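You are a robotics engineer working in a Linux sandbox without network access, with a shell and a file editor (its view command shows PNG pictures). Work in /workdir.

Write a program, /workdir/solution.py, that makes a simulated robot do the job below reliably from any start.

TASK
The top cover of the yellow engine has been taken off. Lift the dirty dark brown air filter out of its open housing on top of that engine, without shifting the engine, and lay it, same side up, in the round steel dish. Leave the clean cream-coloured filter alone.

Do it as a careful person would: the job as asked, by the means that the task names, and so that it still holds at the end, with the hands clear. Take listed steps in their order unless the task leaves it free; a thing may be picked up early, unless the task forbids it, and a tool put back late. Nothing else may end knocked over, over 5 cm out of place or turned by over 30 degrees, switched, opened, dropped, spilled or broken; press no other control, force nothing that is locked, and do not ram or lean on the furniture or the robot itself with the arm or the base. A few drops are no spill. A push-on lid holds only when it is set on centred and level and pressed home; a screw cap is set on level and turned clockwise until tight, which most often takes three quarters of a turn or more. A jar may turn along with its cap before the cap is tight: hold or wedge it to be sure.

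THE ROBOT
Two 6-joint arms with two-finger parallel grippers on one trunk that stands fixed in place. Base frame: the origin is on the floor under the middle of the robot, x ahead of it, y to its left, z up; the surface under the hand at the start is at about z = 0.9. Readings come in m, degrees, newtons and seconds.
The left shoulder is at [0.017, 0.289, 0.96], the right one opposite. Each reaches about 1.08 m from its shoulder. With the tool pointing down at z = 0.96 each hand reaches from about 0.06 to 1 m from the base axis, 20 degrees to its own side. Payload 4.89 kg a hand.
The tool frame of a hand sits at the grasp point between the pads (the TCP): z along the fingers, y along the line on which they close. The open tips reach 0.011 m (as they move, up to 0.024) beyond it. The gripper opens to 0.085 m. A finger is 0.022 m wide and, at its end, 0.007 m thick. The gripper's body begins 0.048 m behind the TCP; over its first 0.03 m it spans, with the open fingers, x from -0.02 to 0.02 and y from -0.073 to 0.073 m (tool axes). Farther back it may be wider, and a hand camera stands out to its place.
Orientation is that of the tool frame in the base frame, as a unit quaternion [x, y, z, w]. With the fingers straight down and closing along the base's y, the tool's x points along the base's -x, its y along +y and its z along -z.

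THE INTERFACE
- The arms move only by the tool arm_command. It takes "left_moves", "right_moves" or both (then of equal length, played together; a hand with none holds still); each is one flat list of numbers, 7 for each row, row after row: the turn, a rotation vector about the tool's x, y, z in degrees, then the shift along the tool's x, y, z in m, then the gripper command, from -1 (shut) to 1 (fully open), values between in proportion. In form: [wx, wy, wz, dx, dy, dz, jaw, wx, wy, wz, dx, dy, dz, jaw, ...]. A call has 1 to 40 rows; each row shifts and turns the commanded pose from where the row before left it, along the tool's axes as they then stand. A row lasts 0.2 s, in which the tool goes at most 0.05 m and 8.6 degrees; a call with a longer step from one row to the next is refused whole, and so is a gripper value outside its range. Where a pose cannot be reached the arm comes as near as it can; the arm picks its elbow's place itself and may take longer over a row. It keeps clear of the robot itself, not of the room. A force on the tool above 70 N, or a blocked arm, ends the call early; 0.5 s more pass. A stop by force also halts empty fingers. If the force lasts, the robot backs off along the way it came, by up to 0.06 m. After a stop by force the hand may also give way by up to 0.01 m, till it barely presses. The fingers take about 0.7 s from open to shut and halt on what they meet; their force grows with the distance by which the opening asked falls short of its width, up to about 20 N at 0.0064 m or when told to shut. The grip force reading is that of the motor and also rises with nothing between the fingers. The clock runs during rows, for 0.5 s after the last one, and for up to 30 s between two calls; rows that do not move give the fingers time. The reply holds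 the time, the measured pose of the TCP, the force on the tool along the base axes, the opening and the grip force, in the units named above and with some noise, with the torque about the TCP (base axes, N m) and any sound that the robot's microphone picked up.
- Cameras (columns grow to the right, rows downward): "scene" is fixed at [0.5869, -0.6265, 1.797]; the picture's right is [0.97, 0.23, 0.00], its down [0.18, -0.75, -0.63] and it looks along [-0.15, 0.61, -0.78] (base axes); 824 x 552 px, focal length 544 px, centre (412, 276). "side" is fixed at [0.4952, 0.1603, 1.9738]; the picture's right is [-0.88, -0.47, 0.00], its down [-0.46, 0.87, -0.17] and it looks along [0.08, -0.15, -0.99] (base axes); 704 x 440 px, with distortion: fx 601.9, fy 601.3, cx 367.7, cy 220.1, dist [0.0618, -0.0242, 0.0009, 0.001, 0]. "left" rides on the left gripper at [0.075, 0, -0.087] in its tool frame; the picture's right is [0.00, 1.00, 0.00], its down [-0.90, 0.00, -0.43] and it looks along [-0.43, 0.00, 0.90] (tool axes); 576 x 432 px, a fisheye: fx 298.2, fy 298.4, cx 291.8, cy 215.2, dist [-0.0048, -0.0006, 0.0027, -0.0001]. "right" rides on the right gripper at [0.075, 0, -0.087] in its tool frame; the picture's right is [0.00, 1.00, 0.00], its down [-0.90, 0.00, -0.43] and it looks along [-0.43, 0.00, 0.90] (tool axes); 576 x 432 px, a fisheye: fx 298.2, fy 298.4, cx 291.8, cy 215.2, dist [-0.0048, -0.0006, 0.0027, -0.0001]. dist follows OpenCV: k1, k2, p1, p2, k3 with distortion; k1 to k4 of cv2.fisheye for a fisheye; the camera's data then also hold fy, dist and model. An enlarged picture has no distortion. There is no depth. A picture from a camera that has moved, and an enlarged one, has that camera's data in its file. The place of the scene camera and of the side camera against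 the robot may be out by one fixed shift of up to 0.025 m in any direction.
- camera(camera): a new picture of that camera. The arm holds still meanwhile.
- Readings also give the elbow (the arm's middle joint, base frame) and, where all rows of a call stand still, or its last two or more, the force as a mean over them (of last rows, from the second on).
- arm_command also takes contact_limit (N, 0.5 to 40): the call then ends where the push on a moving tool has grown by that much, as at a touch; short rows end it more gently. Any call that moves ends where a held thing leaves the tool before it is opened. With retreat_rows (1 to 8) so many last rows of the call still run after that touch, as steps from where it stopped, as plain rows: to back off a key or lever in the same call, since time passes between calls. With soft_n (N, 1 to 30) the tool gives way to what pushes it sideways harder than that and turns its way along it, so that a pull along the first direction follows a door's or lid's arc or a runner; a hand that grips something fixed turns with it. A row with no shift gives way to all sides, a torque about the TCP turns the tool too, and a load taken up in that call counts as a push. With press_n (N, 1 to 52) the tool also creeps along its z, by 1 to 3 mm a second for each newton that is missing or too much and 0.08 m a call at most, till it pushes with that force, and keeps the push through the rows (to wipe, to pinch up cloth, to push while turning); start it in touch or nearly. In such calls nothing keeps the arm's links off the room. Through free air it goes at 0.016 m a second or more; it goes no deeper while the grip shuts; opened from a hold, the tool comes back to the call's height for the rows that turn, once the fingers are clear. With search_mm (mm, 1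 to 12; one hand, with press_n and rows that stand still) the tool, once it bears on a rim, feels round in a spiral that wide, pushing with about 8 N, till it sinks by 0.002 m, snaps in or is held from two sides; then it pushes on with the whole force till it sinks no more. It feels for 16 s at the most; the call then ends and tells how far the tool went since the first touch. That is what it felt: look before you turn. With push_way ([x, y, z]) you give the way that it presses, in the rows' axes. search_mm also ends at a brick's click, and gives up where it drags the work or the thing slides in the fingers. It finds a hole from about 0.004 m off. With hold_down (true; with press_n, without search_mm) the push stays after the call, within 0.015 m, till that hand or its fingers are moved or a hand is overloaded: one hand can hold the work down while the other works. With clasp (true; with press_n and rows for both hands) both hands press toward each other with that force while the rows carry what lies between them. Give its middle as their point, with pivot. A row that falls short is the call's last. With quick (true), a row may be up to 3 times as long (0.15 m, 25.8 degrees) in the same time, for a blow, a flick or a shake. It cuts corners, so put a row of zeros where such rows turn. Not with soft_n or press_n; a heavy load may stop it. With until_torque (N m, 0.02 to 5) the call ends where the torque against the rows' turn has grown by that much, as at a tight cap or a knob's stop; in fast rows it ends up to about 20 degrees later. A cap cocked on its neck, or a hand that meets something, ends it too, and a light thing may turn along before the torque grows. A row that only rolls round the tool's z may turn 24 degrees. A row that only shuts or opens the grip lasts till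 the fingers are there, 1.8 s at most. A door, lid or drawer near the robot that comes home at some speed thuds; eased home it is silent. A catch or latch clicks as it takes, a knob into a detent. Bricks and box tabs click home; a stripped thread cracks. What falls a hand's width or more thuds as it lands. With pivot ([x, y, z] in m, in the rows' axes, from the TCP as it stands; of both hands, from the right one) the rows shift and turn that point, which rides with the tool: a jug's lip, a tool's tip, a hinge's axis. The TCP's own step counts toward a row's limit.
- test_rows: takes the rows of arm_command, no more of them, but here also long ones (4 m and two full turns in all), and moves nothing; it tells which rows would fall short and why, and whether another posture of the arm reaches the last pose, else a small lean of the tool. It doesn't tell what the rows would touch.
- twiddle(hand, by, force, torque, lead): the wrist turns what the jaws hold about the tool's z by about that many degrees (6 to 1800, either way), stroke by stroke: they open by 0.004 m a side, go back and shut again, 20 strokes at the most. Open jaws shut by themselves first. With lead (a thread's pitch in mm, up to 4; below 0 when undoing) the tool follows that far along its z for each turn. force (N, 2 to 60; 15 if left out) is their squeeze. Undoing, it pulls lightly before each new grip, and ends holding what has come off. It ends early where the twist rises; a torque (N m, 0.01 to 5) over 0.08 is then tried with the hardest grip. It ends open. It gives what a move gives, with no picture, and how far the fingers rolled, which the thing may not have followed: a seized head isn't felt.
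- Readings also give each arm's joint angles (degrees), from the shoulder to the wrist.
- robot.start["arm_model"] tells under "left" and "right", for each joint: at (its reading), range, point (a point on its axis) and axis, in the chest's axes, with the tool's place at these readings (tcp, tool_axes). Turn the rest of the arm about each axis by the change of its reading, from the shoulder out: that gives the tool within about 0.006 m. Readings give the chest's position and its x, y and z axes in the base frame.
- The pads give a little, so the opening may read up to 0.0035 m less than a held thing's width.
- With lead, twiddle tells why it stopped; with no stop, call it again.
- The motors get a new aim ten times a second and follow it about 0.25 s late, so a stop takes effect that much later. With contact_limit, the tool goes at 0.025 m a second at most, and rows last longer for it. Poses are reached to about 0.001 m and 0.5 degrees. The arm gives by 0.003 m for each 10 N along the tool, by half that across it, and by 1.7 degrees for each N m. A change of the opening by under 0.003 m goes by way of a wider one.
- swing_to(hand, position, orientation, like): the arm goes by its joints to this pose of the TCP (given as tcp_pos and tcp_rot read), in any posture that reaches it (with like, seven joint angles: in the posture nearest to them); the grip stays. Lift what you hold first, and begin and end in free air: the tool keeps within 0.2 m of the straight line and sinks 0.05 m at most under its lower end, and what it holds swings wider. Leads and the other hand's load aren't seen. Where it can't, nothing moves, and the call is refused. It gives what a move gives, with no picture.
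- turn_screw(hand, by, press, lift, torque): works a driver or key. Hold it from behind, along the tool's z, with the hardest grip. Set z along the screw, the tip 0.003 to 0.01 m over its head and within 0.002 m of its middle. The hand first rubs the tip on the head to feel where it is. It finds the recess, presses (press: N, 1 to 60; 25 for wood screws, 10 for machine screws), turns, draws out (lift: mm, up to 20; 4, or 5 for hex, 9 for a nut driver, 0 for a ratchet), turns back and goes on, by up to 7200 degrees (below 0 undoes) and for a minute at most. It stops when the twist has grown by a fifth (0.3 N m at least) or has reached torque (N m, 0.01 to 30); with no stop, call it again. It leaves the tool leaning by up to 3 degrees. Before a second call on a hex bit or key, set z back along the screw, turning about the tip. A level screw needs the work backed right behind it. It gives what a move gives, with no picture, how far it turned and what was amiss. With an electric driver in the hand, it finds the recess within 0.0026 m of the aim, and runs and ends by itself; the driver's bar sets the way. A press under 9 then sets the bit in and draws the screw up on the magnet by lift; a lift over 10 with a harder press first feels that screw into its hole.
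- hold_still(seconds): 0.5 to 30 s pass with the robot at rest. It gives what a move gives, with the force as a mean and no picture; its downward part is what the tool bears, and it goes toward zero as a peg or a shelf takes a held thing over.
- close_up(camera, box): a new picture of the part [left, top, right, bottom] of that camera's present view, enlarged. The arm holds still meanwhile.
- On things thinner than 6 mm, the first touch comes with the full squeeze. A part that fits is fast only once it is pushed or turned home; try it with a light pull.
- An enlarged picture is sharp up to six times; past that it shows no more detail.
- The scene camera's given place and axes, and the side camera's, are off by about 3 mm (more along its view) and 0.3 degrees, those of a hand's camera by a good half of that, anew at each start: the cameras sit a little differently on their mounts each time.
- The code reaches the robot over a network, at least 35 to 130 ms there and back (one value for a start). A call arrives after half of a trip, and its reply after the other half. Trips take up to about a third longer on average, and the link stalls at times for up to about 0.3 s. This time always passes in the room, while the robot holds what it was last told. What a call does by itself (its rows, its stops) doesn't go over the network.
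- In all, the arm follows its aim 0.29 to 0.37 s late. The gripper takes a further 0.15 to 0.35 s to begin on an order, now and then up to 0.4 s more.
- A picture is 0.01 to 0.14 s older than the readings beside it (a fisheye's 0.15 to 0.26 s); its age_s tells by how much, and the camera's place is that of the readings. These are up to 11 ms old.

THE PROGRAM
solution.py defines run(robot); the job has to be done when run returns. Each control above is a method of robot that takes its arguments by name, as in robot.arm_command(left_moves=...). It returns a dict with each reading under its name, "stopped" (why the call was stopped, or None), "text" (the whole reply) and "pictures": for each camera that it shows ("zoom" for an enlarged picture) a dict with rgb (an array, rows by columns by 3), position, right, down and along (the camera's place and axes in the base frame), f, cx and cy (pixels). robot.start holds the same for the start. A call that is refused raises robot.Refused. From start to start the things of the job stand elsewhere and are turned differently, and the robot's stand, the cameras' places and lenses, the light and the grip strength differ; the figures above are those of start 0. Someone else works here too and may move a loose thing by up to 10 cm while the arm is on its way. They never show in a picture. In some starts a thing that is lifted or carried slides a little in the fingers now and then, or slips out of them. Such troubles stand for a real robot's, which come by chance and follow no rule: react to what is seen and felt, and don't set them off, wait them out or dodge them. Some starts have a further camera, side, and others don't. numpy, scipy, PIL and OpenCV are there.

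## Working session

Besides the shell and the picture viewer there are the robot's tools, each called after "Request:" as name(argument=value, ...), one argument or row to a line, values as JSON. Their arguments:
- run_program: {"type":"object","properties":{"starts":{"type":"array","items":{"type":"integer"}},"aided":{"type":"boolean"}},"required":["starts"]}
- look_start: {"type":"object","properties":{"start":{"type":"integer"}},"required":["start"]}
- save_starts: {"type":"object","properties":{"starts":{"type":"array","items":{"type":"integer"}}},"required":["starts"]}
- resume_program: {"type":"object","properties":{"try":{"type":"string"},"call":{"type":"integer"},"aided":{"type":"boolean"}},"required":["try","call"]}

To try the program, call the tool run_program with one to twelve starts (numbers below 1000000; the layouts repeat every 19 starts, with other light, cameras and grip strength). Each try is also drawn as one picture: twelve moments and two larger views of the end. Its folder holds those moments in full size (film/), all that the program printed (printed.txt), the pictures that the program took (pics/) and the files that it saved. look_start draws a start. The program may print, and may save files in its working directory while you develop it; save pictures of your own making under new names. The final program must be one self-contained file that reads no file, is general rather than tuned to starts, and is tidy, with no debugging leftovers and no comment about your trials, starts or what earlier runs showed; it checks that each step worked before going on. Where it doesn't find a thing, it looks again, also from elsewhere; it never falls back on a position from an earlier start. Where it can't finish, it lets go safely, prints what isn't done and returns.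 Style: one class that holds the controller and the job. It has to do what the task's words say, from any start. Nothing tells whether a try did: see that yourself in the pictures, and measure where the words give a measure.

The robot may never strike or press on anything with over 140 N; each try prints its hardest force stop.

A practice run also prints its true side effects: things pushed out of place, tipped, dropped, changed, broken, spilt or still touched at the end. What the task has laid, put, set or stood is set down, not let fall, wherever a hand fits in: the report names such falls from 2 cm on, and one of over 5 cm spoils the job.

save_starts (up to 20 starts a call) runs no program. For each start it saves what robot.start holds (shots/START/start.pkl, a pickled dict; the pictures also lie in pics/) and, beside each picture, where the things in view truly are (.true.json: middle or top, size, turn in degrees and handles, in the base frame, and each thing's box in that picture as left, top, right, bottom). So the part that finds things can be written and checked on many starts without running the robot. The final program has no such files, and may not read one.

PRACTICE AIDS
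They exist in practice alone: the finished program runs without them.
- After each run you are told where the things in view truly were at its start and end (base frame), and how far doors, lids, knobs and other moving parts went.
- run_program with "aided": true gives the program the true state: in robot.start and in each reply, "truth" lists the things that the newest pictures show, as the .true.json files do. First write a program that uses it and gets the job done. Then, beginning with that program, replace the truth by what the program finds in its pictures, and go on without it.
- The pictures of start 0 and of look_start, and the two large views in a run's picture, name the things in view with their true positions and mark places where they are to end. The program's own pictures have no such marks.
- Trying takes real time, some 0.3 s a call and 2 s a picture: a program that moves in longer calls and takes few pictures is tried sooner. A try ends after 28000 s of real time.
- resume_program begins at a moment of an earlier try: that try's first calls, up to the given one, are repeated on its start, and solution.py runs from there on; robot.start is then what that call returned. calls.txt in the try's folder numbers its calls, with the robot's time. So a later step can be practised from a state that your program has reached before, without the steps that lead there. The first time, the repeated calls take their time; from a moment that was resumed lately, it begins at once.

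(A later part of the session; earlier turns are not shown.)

View /workdir/pics/m5.png

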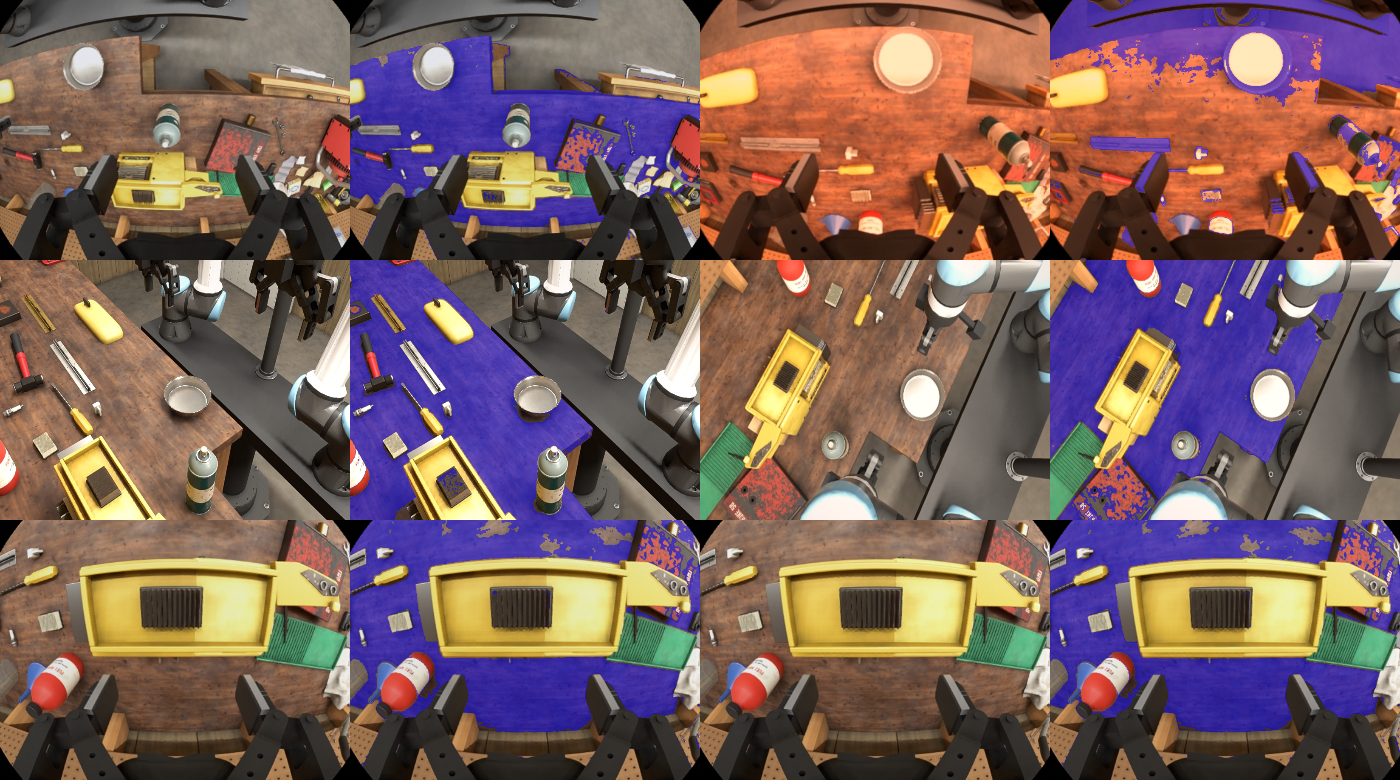

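```bash
cd /workdir/dev; ls parts; wc -l parts/*; cat parts/a_head.py parts/b_state.py parts/c_geo.py parts/d_pic.py
```

```text
a_head.py
b_state.py
c_geo.py
d_pic.py
e_find.py
f_filter.py
g_map.py
h_plan.py
i_move.py
j_job.py
z_log.py
   51 parts/a_head.py
   48 parts/b_state.py
   87 parts/c_geo.py
  121 parts/d_pic.py
   70 parts/e_find.py
  148 parts/f_filter.py
  100 parts/g_map.py
  124 parts/h_plan.py
  101 parts/i_move.py
  198 parts/j_job.py
   17 parts/z_log.py
 1065 total
"""Move the dirty air filter from the engine's open housing into the steel dish."""
import functools
import itertools
from types import SimpleNamespace

import cv2
import numpy as np
from scipy import ndimage
from scipy.spatial import ConvexHull
from scipy.spatial.distance import cdist
from scipy.spatial.transform import Rotation as Rot


class FilterJob:
    """Controller and job. A pose is a pair (position, Rotation) in the base frame; lengths are in m.

    A step that fails raises RuntimeError; the job then lets go safely, looks again and makes a new plan.
    """

    # The things. Heights are above the bench; pairs are half length and half width.
    BENCH = 0.9
    TRAY_FLOOR, TRAY_TOP = 0.171, 0.187
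    TRAY_INSIDE, TRAY_OUTSIDE = (0.102, 0.043), (0.109, 0.050)
    ENGINE_ENDS, ENGINE_HALF_WIDTH, HANDLE_TOP = (-0.156, 0.233), 0.067, 0.2
    DISH_FLOOR, DISH_RIM = 0.014, 0.042
    DISH_FLOOR_RADIUS, DISH_RADIUS = 0.062, 0.074

    # The filter's own axes: x along its length, z from its black frame toward its pleats.
    FILTER_CORNERS = np.array([
        (x * i, y * j, z) for i in (-1, 1) for j in (-1, 1)
        for x, y, z in ((0.035, 0.024, -0.010), (0.035, 0.024, -0.005), (0.031, 0.021, 0.010))])
    FILTER_BOX = ((-0.035, -0.024, -0.010), (0.035, 0.024, 0.010))
    FILTER_WIDTHS = (0.064, 0.042, 0.020)
    PLEAT_PITCH = 0.0058
    # The ways in which it can lie: pleats up, on either long edge, pleats down.
    RESTS = [Rot.from_euler("x", angle, degrees=True) for angle in (0, 101, -101, 180)]

    # Least scores at which a fit is believed.
    HOUSING_SURE, DISH_SURE, FILTER_SURE, STRIPED = 0.6, 0.5, 0.3, 0.06

    # The hand: its full opening, how much it opens to let go, and in the tool frame its camera
    # and a line of sight from there that passes clear of the fingers.
    OPEN, RELEASE = 0.085, 0.016
    CAMERA, CLEAR_VIEW = np.array([0.075, 0, -0.087]), np.array([-0.242, 0, 0.970])
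    LEANS = (0, 6, -6, 12, -12, 20, -20, 30, -30, 36, -36, 41, -41, 46, -46, 52, -52)
    HOVER = 0.046
    DOWN = Rot.from_quat([0, 1, 0, 0])
    UP = np.array([0.0, 0.0, 1.0])
    AREA, CELL = (0.15, 1.05, -0.6, 0.6), 0.002
    ATTEMPTS = 12

    def __init__(self, robot):
        self.robot = robot
        self.state = start = robot.start
        self.model = {hand: {key: np.array(value, float) for key, value in start["arm_model"][hand].items()}
                      for hand in ("left", "right")}
        self.chest_place, self.chest_turn = np.array(start["chest position"]), np.array(start["chest axes"]).T
        self.opening = {"left": self.OPEN, "right": self.OPEN}
        self.hand = None            # the hand at work; the other one is parked
        self.held = None            # the grasp by which it holds the filter
        self.housing = None         # pose on the bench under the middle of the housing
        self.dish = None            # point on the bench under the middle of the dish
        self.trail = []             # where the filter was last seen, and how far it was carried from there
        self.fallen = False         # it may lie in another way than flat and pleats up
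        self.laid = False           # it was set down in the dish by hand
        self.blocked = []           # hand poses that met something on the way down
        self.unreached = []         # hand poses that the arm fell short of
        self.parked_links = {hand: self.links(hand, self.solve(hand, self.parking(hand), 0)) for hand in self.model}
        self.filter_edges = self.hull_edges()
        self.voxels = np.stack([self.grid(self.AREA, 3 * self.CELL, self.BENCH + height)
                                for height in np.arange(0.004, 0.22, 0.01)], 2).astype(np.float32)
        self.solid = np.ones(self.voxels.shape[:3], bool)
        self.cells = self.grid(self.AREA, self.CELL, self.BENCH)
        self.wood = self.floor = self.bare = self.vacant = self.heights = None

    def pose(self, hand):
        return np.array(self.state[hand + "_tcp_pos"]), Rot.from_quat(self.state[hand + "_tcp_rot"])

    def width(self, hand):
        return self.state[hand + "_gripper_width"]

    def raised(self, pose, height):
        return pose[0] + height * self.UP, pose[1]

    @staticmethod
    def other(hand):
        return "right" if hand == "left" else "left"

    @staticmethod
    def among(pose, poses, distance):
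        """Whether a pose is within a distance of one of some poses, and turned about the same."""
        return any(np.linalg.norm(pose[0] - place) < distance and (pose[1] * turn.inv()).magnitude() < 0.3
                   for place, turn in poses)

    @staticmethod
    def tilt(turn):
        """Degrees between a frame's z and straight up."""
        return np.degrees(np.arccos(np.clip(turn.as_matrix()[2, 2], -1, 1)))

    # ------------------------------------------------------------------ shape and reach of the robot

    @staticmethod
    def tip(width):
        """How far the finger tips stand beyond the TCP at an opening."""
        swing = (width / 2 - 0.0049) / 0.0572
        return 0.0572 * np.sqrt(1 - swing ** 2) - 0.0321

    @staticmethod
    def box(low, high, step):
        """Points on the faces of a box."""
        axes = [np.linspace(a, b, int(np.ceil(abs(b - a) / step)) + 1) for a, b in zip(low, high)]
        points = np.array(list(itertools.product(*axes)))
        return points[(np.isclose(points, low) | np.isclose(points, high)).any(1)]

    @functools.lru_cache(maxsize=None)
    def hand_parts(self, width):
        """Lists of boxes in the tool frame, as point sets: the pads, the gripper, and what is mounted on it."""
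        y, z = width / 2, self.tip(width)
        pads = [self.box((-0.011, side * y, z - back), (0.011, side * (y + thick), z - front), 0.0056)
                for side in (-1, 1) for thick, back, front in ((0.007, 0.006, 0), (0.013, 0.04, 0.006))]
        gripper = [self.box((-0.02, side * inner, back), (0.02, side * outer, front), 0.014) for side in (-1, 1)
                   for inner, outer, back, front in ((y - 0.004, y + 0.022, -0.05, z - 0.04),
                                                     (y - 0.012, y + 0.033, -0.07, z - 0.052),
                                                     (0.015, 0.072, -0.105, -0.07))]
        gripper.append(self.box((-0.03, -0.03, -0.105), (0.03, 0.03, -0.064), 0.014))
        mounted = [self.box(low, high, 0.014) for low, high in (((-0.053, -0.02, -0.12), (-0.02, 0.02, -0.085)),
                                                                ((-0.04, -0.04, -0.2), (0.04, 0.04, -0.105)),
                                                                ((0.04, -0.025, -0.12), (0.1, 0.025, -0.085)))]
        return pads, gripper, mounted

    def chain(self, hand, angles):
        """Joint points, joint axes, TCP and tool axes of an arm at these joint angles (degrees)."""
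        model = self.model[hand]
        turn, shift, points, axes = self.chest_turn, self.chest_place, [], []
        for point, axis, angle in zip(model["point"], model["axis"], np.radians(angles - model["at"])):
            points.append(turn @ point + shift)
            axes.append(turn @ axis)
            turn = turn @ cv2.Rodrigues(axis * angle)[0]
            shift = points[-1] - turn @ point
        return np.array(points), np.array(axes), turn @ model["tcp"] + shift, turn @ model["tool_axes"].T

    def links(self, hand, angles):
        """Points along the middle of the arm's links."""
        points, _, tcp, tool = self.chain(hand, angles)
        knots = [*points[1:6], tcp - 0.242 * tool[:, 2], tcp - 0.19 * tool[:, 2]]
        return np.concatenate([np.linspace(a, b, int(np.linalg.norm(b - a) / 0.03) + 2)
                               for a, b in zip(knots, knots[1:])])

    def solve(self, hand, pose, spare):
        """Joint angles that reach a pose with so many degrees to spare at every joint, or None."""
        angles, (low, high) = self.model[hand]["at"], self.model[hand]["range"].T
        for _ in range(25):
            points, axes, tcp, tool = self.chain(hand, angles)
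            error = np.concatenate([pose[0] - tcp, 0.3 * cv2.Rodrigues(pose[1].as_matrix() @ tool.T)[0][:, 0]])
            if np.linalg.norm(error) < 0.001:
                return angles if (np.minimum(angles - low, high - angles)[low < high] >= spare).all() else None
            jacobian = np.hstack([np.cross(axes, tcp - points), 0.3 * axes])
            step = jacobian @ np.linalg.solve(jacobian.T @ jacobian + 1e-4 * np.eye(6), error)
            angles = angles + np.degrees(step) * min(1, 0.4 / np.abs(step).max())
            angles = np.append(np.clip(angles, low, high)[:-1], (angles[-1] + 180) % 360 - 180)
        return None

    def base(self, hand):
        return self.chest_place + self.chest_turn @ self.model[hand]["point"][0]

    def bearing(self, hand, place):
        x, y, _ = place - self.base(hand)
        return np.arctan2(y, x)

    def attitude(self, hand, pose):
        """A hand pose's lean, as a level rotation vector, and its yaw against the direction of the arm."""
        axis = np.cross(-self.UP, pose[1].apply(self.UP))
        lean = axis / (np.linalg.norm(axis) + 1e-12) * np.radians(180 - self.tilt(pose[1]))
        yaw = (Rot.from_rotvec(-lean) * pose[1] * self.DOWN.inv()).as_rotvec()[2] - self.bearing(hand, pose[0])
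        return np.array([*lean[:2], (yaw + np.pi) % (2 * np.pi) - np.pi])

    def turn_for(self, hand, place, attitude):
        """The hand's rotation at a place for an attitude."""
        yaw = attitude[2] + self.bearing(hand, place)
        return Rot.from_rotvec([*attitude[:2], 0]) * Rot.from_euler("z", yaw) * self.DOWN


    def parking(self, hand):
        """The pose in which a hand waits, out to its own side."""
        place = self.base(hand) + (0.33, 0.3 if hand == "left" else -0.3, 0.32)
        return place, self.turn_for(hand, place, np.zeros(3))
    # ------------------------------------------------------------------ pictures

    @staticmethod
    def project(pic, points):
        """Pixel coordinates of points; those that the lens can't see land outside the picture."""
        axes = np.array([pic["right"], pic["down"], pic["along"]], np.float32)
        x, y, z = np.moveaxis((points - pic["position"]).astype(np.float32) @ axes.T, -1, 0)
        radius = np.hypot(x, y) + 1e-9
        angle = np.arctan2(radius, z)
        k = pic.get("dist", np.zeros(5)).tolist()
        if pic.get("model") == "fisheye":
            t = angle ** 2
            scale = angle * (1 + t * (k[0] + t * (k[1] + t * (k[2] + t * k[3])))) / radius
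            a, b, seen = x * scale, y * scale, angle < 1.3
        else:
            a, b, seen = x / np.maximum(z, 1e-3), y / np.maximum(z, 1e-3), angle < 0.95
            t = a * a + b * b
            gain = 1 + t * (k[0] + t * (k[1] + t * k[4]))
            a, b = (a * gain + 2 * k[2] * a * b + k[3] * (t + 2 * a * a),
                    b * gain + 2 * k[3] * a * b + k[2] * (t + 2 * b * b))
        pixels = np.stack([pic["f"] * a + pic["cx"], pic.get("fy", pic["f"]) * b + pic["cy"]], -1)
        return np.where(seen[..., None], pixels, -9999).astype(np.float32)

    def sample(self, pic, points):
        """A picture's tone at each of an array of points; NaN where it doesn't show them."""
        pixels = self.project(pic, points).reshape(-1, 2)
        sheet = np.pad(pixels, ((0, -len(pixels) % 512), (0, 0))).reshape(-1, 512, 2)
        values = cv2.remap(pic["tone"], sheet, None, cv2.INTER_LINEAR, borderValue=(np.nan,) * 4)
        return values.reshape(-1, values.shape[-1])[:len(pixels)].reshape(*points.shape[:-1], -1)

    @staticmethod
    def grid(area, step, z):
        """A level array of points over (x from, x to, y from, y to)."""
        x, y = np.meshgrid(np.arange(area[0], area[1], step), np.arange(area[2], area[3], step), indexing="ij")
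        return np.stack([x, y, np.full_like(x, z)], -1)

    def robot_mask(self, pic, camera):
        """Where the arms, the hands and a held filter hide a picture's view."""
        hidden = np.zeros(pic["rgb"].shape[:2], np.uint8)
        for hand in ("left", "right"):
            place, turn = self.pose(hand)
            pads, gripper, mounted = self.hand_parts(round(self.width(hand), 3))
            parts = pads + gripper + (mounted if camera != hand else [])
            parts += [self.held.load] if self.held and hand == self.hand else []
            parts = [place + turn.apply(part) for part in parts]
            if camera != hand:
                cube = self.box((-0.05,) * 3, (0.05,) * 3, 0.1)
                parts += [middle + cube for middle in self.links(hand, np.array(self.state[hand + "_joint angles"]))]
            for part in parts:
                pixels = self.project(pic, part)
                pixels = pixels[pixels[:, 0] > -9999].astype(np.int32)
                if len(pixels) > 2:
                    cv2.fillConvexPoly(hidden, cv2.convexHull(pixels), 1)
        if pic.get("model") == "fisheye":
            rows, columns = np.indices(hidden.shape)
            hidden[np.hypot(columns - pic["cx"], rows - pic["cy"]) > 1.03 * pic["f"]] = 1
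        return cv2.dilate(hidden, np.ones((7, 7), np.uint8)) > 0

    def develop(self, pic, camera):
        """Add 'tone' (logs of brightness, red/green and green/blue; NaN where hidden) and the tone of the 'wood'."""
        rgb = cv2.GaussianBlur(pic["rgb"].astype(np.float32), (0, 0), 0.8) + 4
        red, green, blue = np.moveaxis(np.log(rgb), -1, 0)
        pic = dict(pic, tone=np.dstack([np.log(rgb.mean(-1)), red - green, green - blue]))
        pic["tone"][self.robot_mask(pic, camera)] = np.nan
        bench = self.sample(pic, self.grid(self.AREA, 0.01, self.BENCH)).reshape(-1, 3)
        brown = bench[(bench[:, 1] > 0.08) & (bench[:, 1] < 0.45) & (np.abs(bench[:, 2] - 0.15) < 0.25)]
        return dict(pic, wood=np.median(brown, 0) if len(brown) > 20 else np.array([4.8, 0.2, 0.15]))

    def picture(self, camera):
        """A new picture; a hand's camera also improves the map."""
        pic = self.develop(self.robot.camera(camera=camera)["pictures"][camera], camera)
        if camera in self.opening:
            self.carve(pic, 0.003)
            self.survey()
        return pic

    def close_up(self, near):
        """An enlarged picture of what lies round a point, from the working hand's camera."""
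        lens = self.robot.start["pictures"][self.hand]
        place, turn = self.pose(self.hand)
        first_turn = Rot.from_quat(self.robot.start[self.hand + "_tcp_rot"])
        point = self.robot.start[self.hand + "_tcp_pos"] + (first_turn * turn.inv()).apply(near - place)
        half = lens["f"] * np.arctan(0.085 / np.linalg.norm(point - lens["position"]))
        size = np.array(lens["rgb"].shape[1::-1]) - 1
        middle = np.clip(self.project(lens, point), 20, size - 20)
        box = np.concatenate([np.maximum(middle - half, 0), np.minimum(middle + half, size)])
        reply = self.robot.close_up(camera=self.hand, box=[int(edge) for edge in box])
        return self.develop(reply["pictures"]["zoom"], self.hand)

    def single_out(self, pic, near):
        """Add a fourth value to the tone: how much more usual it is close to a point than round about it."""
        tone = pic["tone"][..., :3]
        scale = pic["f"] / np.linalg.norm(near - pic["position"])
        radius = np.hypot(*(np.indices(tone.shape[:2]) - self.project(pic, near)[::-1, None, None])) / scale
        bins = np.clip((np.nan_to_num(tone) - (2, -0.6, -0.6)) / (0.1, 0.03, 0.04), 0, 39).astype(int) @ (1600, 40, 1)
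        close, around = (
            ndimage.gaussian_filter(np.bincount(part, minlength=40 ** 3).reshape(40, 40, 40) / max(len(part), 1), 0.8)
            for part in (bins[np.isfinite(tone[..., 0]) & zone] for zone in (radius < 0.035, radius > 0.055)))
        shaded = np.roll(around, -3, 0)
        share = (close / (close + 3 * around + shaded + 1e-6)).astype(np.float32).ravel()[bins]
        return dict(pic, tone=np.dstack([tone, cv2.GaussianBlur(share, (0, 0), 0.0006 * scale)]))

    @staticmethod
    def yellow(tone):
        """How yellow a tone is, from 0 to 1."""
        return np.clip((tone[..., 2] - np.abs(tone[..., 1] - 0.1) - 0.2) / 0.2, 0, 1)

    @staticmethod
    def climb(score, start, spread, rounds=10, size=120):
        """Raise a score that takes many parameter rows at once; gives the best row and its score."""
        random = np.random.default_rng(0)
        best, spread = np.array(start, float), np.array(spread, float)
        middle = best
        for _ in range(rounds):
            rows = np.vstack([best, middle, middle + spread * random.standard_normal((size, len(best)))])
            values = score(rows)
            elite = rows[np.argsort(-values)[:size // 8]]
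            best, middle, spread = elite[0], elite.mean(0), 0.4 * spread + 0.7 * elite.std(0)
        return best, values.max()
```

```bash
cd /workdir/dev; cat parts/e_find.py parts/f_filter.py parts/g_map.py
```

```text
    # ------------------------------------------------------------------ finding the housing and the dish

    def spot_housing(self, pics):
        """Rough place of the housing: a dark patch of the filter's size with yellow all round it, or None."""
        step = 0.004
        points = self.grid(self.AREA, step, self.BENCH + self.TRAY_TOP)
        radius = np.hypot(*np.mgrid[-13:14, -13:14]) * step
        disc, ring = radius < 0.017, (radius > 0.038) & (radius < 0.05)
        maps = []
        for pic in pics:
            tone = self.sample(pic, points)
            yellow = np.nan_to_num(self.yellow(tone))
            dark = (tone[..., 0] < pic["wood"][0] - 0.1) * (1 - yellow)
            maps.append(cv2.filter2D(dark, -1, disc / disc.sum()) * cv2.filter2D(yellow, -1, ring / ring.sum()) ** 2)
        agreed = sum(ndimage.maximum_filter(one, 11) for one in maps)
        score = np.max(maps, 0) * (agreed > 0.9 * agreed.max())
        best = np.unravel_index(score.argmax(), score.shape)
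        return points[best] if score[best] > 0.25 else None

    def housing_score(self, pics, rows, band):
        """How well rows of (x, y, yaw) lay the walls' outer edge on the end of the yellow, and their inner
        edge on the step to the deeper yellow of their shaded sides."""
        along = np.linspace(-0.9, 0.9, 24)
        outward = np.repeat([1j, -1j, 1, -1], len(along))

        def across(pic, half):
            edge = np.concatenate([along * half[0] + 1j * half[1], along * half[0] - 1j * half[1],
                                   half[0] + 1j * along * half[1], -half[0] + 1j * along * half[1]])
            for offset in (-band, band):
                flat = (edge + offset * outward) * np.exp(1j * rows[:, 2:]) + rows[:, :1] + 1j * rows[:, 1:2]
                yield self.sample(pic, np.dstack([flat.real, flat.imag, 0 * flat.real + self.BENCH + self.TRAY_TOP]))

        total = 0
        for pic in pics:
            (wall, beyond), (side, top) = across(pic, self.TRAY_OUTSIDE), across(pic, self.TRAY_INSIDE)
            total = total + np.nan_to_num(self.yellow(wall) - self.yellow(beyond)).mean(1)
            total = total + np.nan_to_num(np.tanh((side - top)[..., 2] / 0.3) * self.yellow(top)).mean(1)
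        return total / len(pics)

    def fit_housing(self, pics, near):
        """The housing's pose, with x toward the engine's handle, and its score."""
        rows = np.array([(*point[:2], yaw) for yaw in np.radians(np.arange(0, 180, 6))
                         for point in self.grid((-0.07, 0.071, -0.07, 0.071), 0.007, 0).reshape(-1, 3) + near])
        row = rows[self.housing_score(pics, rows, 0.008).argmax()]
        for band in (0.005, 0.002):
            row, score = self.climb(lambda many: self.housing_score(pics, many, band), row, (band, band, 8 * band))
        place, turn = np.array([*row[:2], self.BENCH]), Rot.from_euler("z", row[2])
        beyond = self.grid((0.125, 0.2, -0.05, 0.05), 0.005, self.TRAY_TOP - 0.005).reshape(-1, 3)
        ends = np.stack([place + turn.apply(beyond * (end, 1, 1)) for end in (1, -1)])
        handle = sum(np.nansum(self.yellow(self.sample(pic, ends)), 1) for pic in pics).argmax()
        return (place, turn * Rot.from_euler("z", np.pi * handle)), score

    def dish_score(self, pic, rows, band):
        """How well rows of (x, y) lay the dish's rim between grey steel inside and another colour outside."""
        angles = np.linspace(0, 2 * np.pi, 60, endpoint=False)
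        ring = np.stack([np.cos(angles), np.sin(angles), 0 * angles], -1)
        middles = np.insert(rows, 2, self.BENCH + self.DISH_RIM, 1)[:, None]
        inside, outside = (self.sample(pic, middles + (self.DISH_RADIUS + offset) * ring) for offset in (-band, band))
        colour = [np.hypot(tone[..., 1] - 0.02, 0.5 * (tone[..., 2] - 0.04)) for tone in (inside, outside)]
        steps = np.tanh((colour[1] - colour[0]) / 0.07) * np.clip((0.22 - colour[0]) / 0.1, 0, 1)
        return np.nansum(steps, 1) / np.maximum(np.isfinite(steps).sum(1), 0.6 * len(angles))

    def fit_dish(self, pic, area):
        """Middle of the dish on the bench, and how sure that is."""
        rows = self.grid(area, 0.007, 0)[..., :2].reshape(-1, 2)
        row = rows[self.dish_score(pic, rows, 0.006).argmax()]
        row, score = self.climb(lambda many: self.dish_score(pic, many, 0.005) + self.dish_score(pic, many, 0.002),
                                row, (0.004, 0.004), rounds=6)
        return np.array([*row, self.BENCH]), score / 2

    # ------------------------------------------------------------------ finding the filter

    def dark_patches(self, pics):
        """Points on the floor, the likeliest first, where pictures show a dull dark thing and nothing else stood."""
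        points = np.dstack([self.cells[..., :2], self.floor + 0.012])[::2, ::2]
        votes, views = np.zeros((2, *points.shape[:2]))
        for pic in pics:
            tone = self.sample(pic, points)
            light, red, green = np.moveaxis(tone - pic["wood"], -1, 0)
            dull = (np.minimum(red, red - green) < -0.1) & (light < 0.05) & (tone[..., 2] < 0.55)
            sight = pic["position"] - points
            weight = (sight[..., 2] / np.linalg.norm(sight, axis=-1)) ** 3 * np.isfinite(light)
            weight *= self.in_sight(points, pic["position"])
            votes += weight * np.fmax(dull * np.clip(0.6 - light, 0, 1), 0.7 * (light < -0.9))
            views += weight
        dark = votes / np.maximum(views, 0.4) * self.vacant[::2, ::2]
        disc = np.hypot(*np.mgrid[-5:6, -5:6]) < 5.3
        share = cv2.filter2D(dark, -1, disc / disc.sum())
        score = share * (1 - cv2.blur(dark, (31, 31)))
        way = np.linspace(self.trail[0], self.trail[-1], 8)[:, None, None, :2]
        score *= 0.6 + 0.4 * np.exp(-np.linalg.norm(points[..., :2] - way, axis=-1).min(0) ** 2 / 0.12 ** 2)
        patches = []
        while len(patches) < 3 and score.max() > 0.22:
            middle = peak = points[np.unravel_index(score.argmax(), score.shape)]
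            for _ in range(3):
                close = np.linalg.norm(points - middle, axis=-1) < 0.042
                middle = np.average(points[close], 0, (share * dark)[close] + 1e-6)
            patches.append(middle - 0.012 * self.UP)
            score[np.linalg.norm((points - peak)[..., :2], axis=-1) < 0.065] = 0
        return patches

    def hull_edges(self):
        """The planes of the filter's outline, and for each edge the two planes that meet in it and its ends.

        The light passes between the tips of the pleats, so the outline ends a little under them.
        """
        hull = ConvexHull(np.minimum(self.FILTER_CORNERS, (1, 1, 0.007)))
        pairs = [(i, j) for i, row in enumerate(hull.neighbors) for j in row
                 if i < j and not np.allclose(hull.equations[i], hull.equations[j])]
        ends = np.array([hull.points[np.intersect1d(hull.simplices[i], hull.simplices[j])] for i, j in pairs])
        return (hull.equations, *np.transpose(pairs), ends)

    def outline_score(self, pics, places, turns, band):
        """How well poses of the filter lay its outline round what is dark and unlike its surroundings."""
        planes, first, second, ends = self.filter_edges
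        matrices, total = turns.as_matrix(), 0
        for pic in pics:
            eyes = np.einsum("nji,nj->ni", matrices, pic["position"] - places)
            facing = eyes @ planes[:, :3].T + planes[:, 3] > 0
            which, edge = np.nonzero(facing[:, first] != facing[:, second])
            start, stop = np.einsum("nij,nkj->kni", matrices[which], ends[edge])
            sight = places[which] + (start + stop) / 2 - pic["position"]
            outward = np.cross(stop - start, sight / np.linalg.norm(sight, axis=1, keepdims=True))
            length = np.linalg.norm(outward, axis=1) + 1e-9
            outward *= (np.sign((outward * start).sum(1)) / length)[:, None]
            rim = np.linspace(start, stop, 17, axis=1)[:, 1::2]
            core, inside, outside = (self.sample(pic, places[which, None] + share * rim + offset * outward[:, None])
                                     for share, offset in ((0.65, 0), (1, -band), (1, band)))
            step = outside - inside
            contrast = np.tanh((step[..., 0] + 2 * np.hypot(step[..., 1], 0.5 * step[..., 2]) - 0.1) / 0.5)
            fit = np.nan_to_num(0.5 * contrast - 0.5 * step[..., 3] - 0.3 * np.nan_to_num(1 - core[..., 3]), nan=0.1)
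            total = total + np.bincount(which, fit.mean(1) * length) / np.bincount(which, length)
        return total / len(pics)

    def refine(self, pics, pose, level, bands):
        """Improve a pose of the filter, keeping its height and tilt if level is set; gives it and its score."""
        place, turn = pose
        spread = np.array([1, 1, 0, 0, 0, 35] if level else [1, 1, 1, 35, 35, 35])
        for band in bands:
            row, score = self.climb(
                lambda rows: self.outline_score(pics, place + rows[:, :3], Rot.from_rotvec(rows[:, 3:]) * turn, band),
                np.zeros(6), spread * band, rounds=6 if level else 10)
            place, turn = place + row[:3], Rot.from_rotvec(row[3:]) * turn
        return (place, turn), score

    def resting(self, floor, turn):
        """Pose of the filter with its lowest corner at the height of a point, and its middle over it."""
        return floor - turn.apply(self.FILTER_CORNERS)[:, 2].min() * self.UP, turn

    def pleats(self, pics, pose):
        """Strength of the stripes on the face where a pose has the pleats; NaN if no picture shows that face."""
        place, turn = pose
        face = self.grid((-0.024, 0.024, -0.014, 0.015), 0.0005, 0.007)[:, ::8]
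        waves = np.exp(2j * np.pi * np.outer(np.linspace(0.85, 1.15, 7) / self.PLEAT_PITCH, face[:, 0, 0]))
        strengths = [np.nan]
        for pic in pics:
            sight = turn.inv().apply(pic["position"] - place)
            light = self.sample(pic, place + face @ turn.as_matrix().T)[..., 0]
            if sight[2] > 0.25 * np.linalg.norm(sight) and np.isfinite(light).mean() > 0.7:
                light = np.nan_to_num(light - np.nanmean(light))
                light -= ndimage.gaussian_filter1d(light, 8, axis=0)
                strengths.append(np.median(np.abs(waves @ light).max(0)) * 2 / len(face))
        return np.fmax.reduce(strengths)

    def darkness(self, pics, pose):
        """Log brightness of the filter against that of the wood."""
        body = pose[0] + pose[1].apply(self.box((-0.026, -0.016, -0.004), (0.026, 0.016, 0.004), 0.002))
        light = np.concatenate([self.sample(pic, body)[:, 0] for pic in pics])
        return np.percentile(light[np.isfinite(light)], 30) - self.wood[0] if np.isfinite(light).any() else 0

    def fit_flat(self, pic, near):
        """Pose of the filter lying pleats up on the floor near a point, from one close-up, or None."""
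        middle = np.append(near[:2], self.read(self.floor, near) + 0.01)
        pics = [self.single_out(pic, middle)]
        spots = self.grid((-0.018, 0.019, -0.018, 0.019), 0.006, 0).reshape(-1, 3) + middle
        yaws = np.repeat(np.arange(0, 180, 12), len(spots))
        places, turns = np.tile(spots, (15, 1)), Rot.from_euler("z", yaws[:, None], degrees=True)
        best = int(self.outline_score(pics, places, turns, 0.006).argmax())
        pics = [self.single_out(pic, places[best])]
        pose, score = self.refine(pics, (places[best], turns[best]), True, (0.004, 0.002))
        self.log('flat', score, self.pleats(pics, pose), self.darkness(pics, pose), pose)
        sure = score > self.FILTER_SURE and self.pleats(pics, pose) > self.STRIPED and self.darkness(pics, pose) < -0.2
        return pose if sure else None

    def fit_any(self, views, near):
        """Pose of the filter lying any way over a point, from close-ups from several sides, or None."""
        tilts = np.array([(0, 0), (0, 0), (0, 180), (0, 90), (0, 30), (0, 60), (90, 0), (30, 0), (60, 0)])
        random, count = np.random.default_rng(0), 700 * len(tilts)
        angles = np.column_stack([random.uniform(0, 360, count), tilts.repeat(700, 0)])
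        turns = Rot.from_euler("ZYX", angles, degrees=True)
        places = near + random.uniform((-0.02, -0.02, -0.006), (0.02, 0.02, 0.016), (count, 3))
        places[:, 2] -= (turns.as_matrix()[:, 2] @ self.FILTER_CORNERS.T).min(1)
        pics = [self.single_out(view, near + 0.015 * self.UP) for view in views]
        leaders = self.outline_score(pics, places, turns, 0.007).reshape(len(tilts), -1).argmax(1)
        fits = [self.refine(pics, (places[i], turns[int(i)]), False, (0.006, 0.003))
                for i in leaders + 700 * np.arange(len(tilts))]
        place, turn = max(fits, key=lambda fit: fit[1])[0]
        pics = [self.single_out(view, place) for view in views]
        sides = [self.refine(pics, (place, turn * flip), False, (0.003, 0.002)) for flip in self.RESTS[::3]]
        pose, score = max(sides, key=lambda side: (np.nan_to_num(self.pleats(pics, side[0]), nan=self.STRIPED), side[1]))
        self.log('any', score, self.pleats(pics, pose), self.darkness(pics, pose), pose)
        if score < self.FILTER_SURE or self.darkness(pics, pose) > -0.2:
            return None
        return self.settle(pics, pose, score)

    def settle(self, pics, pose, score):
        """Take the nearest way of lying on the floor instead of a free pose, if it fits about as well."""
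        place, turn = pose
        up = max((turn.apply(rest.inv().apply(self.UP)) for rest in self.RESTS), key=lambda axis: axis[2])
        level = self.resting(np.append(place[:2], self.read(self.floor, place)),
                             Rot.from_rotvec(np.cross(up, self.UP) / np.sinc(np.arccos(min(up[2], 1)) / np.pi)) * turn)
        sunk = level[0][2] - place[2]
        if up[2] < 0.88 or not -0.009 < sunk < 0.025:
            return pose
        level, level_score = self.refine(pics, level, True, (0.002,))
        self.log('settle', level_score, 0, 0, level)
        return level if level_score > score - 0.1 - 20 * max(sunk, 0) else pose

    # ------------------------------------------------------------------ what stands on the bench

    def carve(self, pic, doubt):
        """Mark as empty all space through which a picture shows bare wood; doubt is how far its aim may be out."""
        light, red, green = np.moveaxis(pic["tone"] - pic["wood"], -1, 0)
        wood = (np.abs(light) < 0.55) & (red > -0.09) & (red < 0.2) & (np.abs(green) < 0.17) & (green - red < 0.1)
        scale = pic["f"] / (pic["position"][2] - self.BENCH)
        wood = cv2.medianBlur(wood.astype(np.uint8), 2 * int(0.006 * scale) + 1)
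        wood = (cv2.distanceTransform(wood, cv2.DIST_L2, 3) > doubt * scale).astype(np.float32)
        self.solid[self.solid] = ~(self.sample(dict(pic, tone=np.dstack([wood] * 3)), self.voxels[self.solid])[:, 0] > 0.5)

    def clear_around(self, pose):
        """Take the filter itself out of the map, where it lies on a place that was never seen bare."""
        top = pose[0][2] + pose[1].apply(self.FILTER_CORNERS)[:, 2].max()
        offsets = np.abs((self.voxels[:, :, 0] - pose[0]) * (1, 1, 0) @ pose[1].as_matrix())
        low = self.BENCH + 0.01 * np.cumprod(self.solid, 2).sum(2) < top + 0.04
        self.solid[low & (offsets < np.add(self.FILTER_BOX[1], 0.022)).all(-1)] = False
        self.survey()

    def survey(self):
        """Make the maps: the floor that the filter can lie on, and the heights of all that stands there."""
        rows, columns = ((np.arange(count) + 1) // 3 for count in self.cells.shape[:2])
        carved = 0.01 * np.cumprod(self.solid, 2).sum(2)
        height = carved.take(rows, 0, mode="clip").take(columns, 1, mode="clip")
        self.bare = height == 0
        front = ndimage.grey_opening(self.bare.argmax(0), size=int(0.2 / self.CELL))
        on_bench = np.arange(len(height))[:, None] >= front + 3
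        height *= on_bench
        floor = np.zeros_like(height)
        self.vacant = self.bare.copy()
        if self.dish is not None:
            radius = np.linalg.norm(self.cells - self.dish, axis=-1)
            inside, near = radius < self.DISH_RADIUS + 0.003, radius < self.DISH_RADIUS + 0.02
            height[near & (height < 0.2)] = 0
            height[inside] = np.interp(radius[inside], (self.DISH_FLOOR_RADIUS, self.DISH_RADIUS),
                                       (self.DISH_FLOOR, self.DISH_RIM))
            floor[inside] = self.DISH_FLOOR
            self.bare &= ~inside
            self.vacant |= inside | near & on_bench
        if self.housing is not None:
            along, across, _ = np.moveaxis((self.cells - self.housing[0]) @ self.housing[1].as_matrix(), -1, 0)
            off = np.maximum(np.abs(across) - self.ENGINE_HALF_WIDTH,
                             np.maximum(self.ENGINE_ENDS[0] - along, along - self.ENGINE_ENDS[1]))
            tray = (np.abs(along) < self.TRAY_INSIDE[0]) & (np.abs(across) < self.TRAY_INSIDE[1])
            height[off < 0.06] = np.minimum(height[off < 0.06], self.TRAY_TOP)
            height[off < 0] = floor[off < 0] = self.TRAY_TOP
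            height[(off < 0) & (along > self.TRAY_OUTSIDE[0] + 0.03)] = self.HANDLE_TOP
            height[tray] = floor[tray] = self.TRAY_FLOOR
            self.bare &= off > 0
            self.vacant |= (off < 0) & (np.abs(along) < self.TRAY_OUTSIDE[0] + 0.005)
        self.floor = self.BENCH + floor
        self.heights = {}
        for margin in (0, 0.002, 0.006, 0.01, 0.05):
            disc = cv2.getStructuringElement(cv2.MORPH_ELLIPSE, (2 * round(margin / self.CELL) + 1,) * 2)
            self.heights[margin] = self.BENCH + cv2.dilate(height.astype(np.float32), disc)

    def read(self, chart, points):
        """A map's values under points."""
        cells = np.rint((points[..., :2] - self.AREA[::2]) / self.CELL).astype(int)
        return chart[np.clip(cells[..., 0], 0, chart.shape[0] - 1), np.clip(cells[..., 1], 0, chart.shape[1] - 1)]

    def clearance(self, points, margin):
        """Least height of points above what stands within a margin of them."""
        return (points[:, 2] - self.read(self.heights[margin], points)).min()

    def in_sight(self, points, eye):
        """Which points an eye above them sees past the things on the bench."""
        rise = (eye - points) / np.maximum((eye - points)[..., 2:], 0.01)
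        steps = (points + height * rise for height in np.geomspace(0.008, 0.22, 18))
        return np.all([step[..., 2] > self.read(self.heights[0], step) for step in steps], 0)

    def hand_room(self, pose, widths, margin):
        """Free height under the hand at all these openings, keeping its pads a margin from things beside them."""
        place, matrix, room = pose[0], pose[1].as_matrix().T, np.inf
        for width in widths:
            pads, gripper, mounted = self.hand_parts(round(width, 3))
            room = min(room, self.clearance(place + np.concatenate(pads) @ matrix, margin),
                       self.clearance(place + np.concatenate(gripper + mounted) @ matrix, 0.01) - 0.006)
        return room

    def arm_room(self, hand, pose, spare):
        """Free height under the forearm and wrist at a pose; minus infinity if the arm can't get there."""
        angles = self.solve(hand, pose, spare)
        if angles is None or self.among(pose, self.unreached, 0.06):
            return -np.inf
        points = self.links(hand, angles)
        if cdist(points, self.parked_links[self.other(hand)]).min() < 0.25:
            return -np.inf
        return self.clearance(points[-22:], 0.05) - 0.05

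    def bare_spots(self):
        """A few places on the bench with as much bare wood round them as can be had, near the dish."""
        free = cv2.distanceTransform(np.pad(self.bare, 1).astype(np.uint8), cv2.DIST_L2, 5)[1:-1, 1:-1] * self.CELL
        score = np.where(free > 0.06, free - 0.15 * np.linalg.norm(self.cells - self.dish, axis=-1), -np.inf)
        spots = []
        while len(spots) < 3 and np.isfinite(score.max()):
            spots.append(self.cells[np.unravel_index(score.argmax(), score.shape)])
            score[np.linalg.norm(self.cells - spots[-1], axis=-1) < 0.08] = -np.inf
        return spots
```

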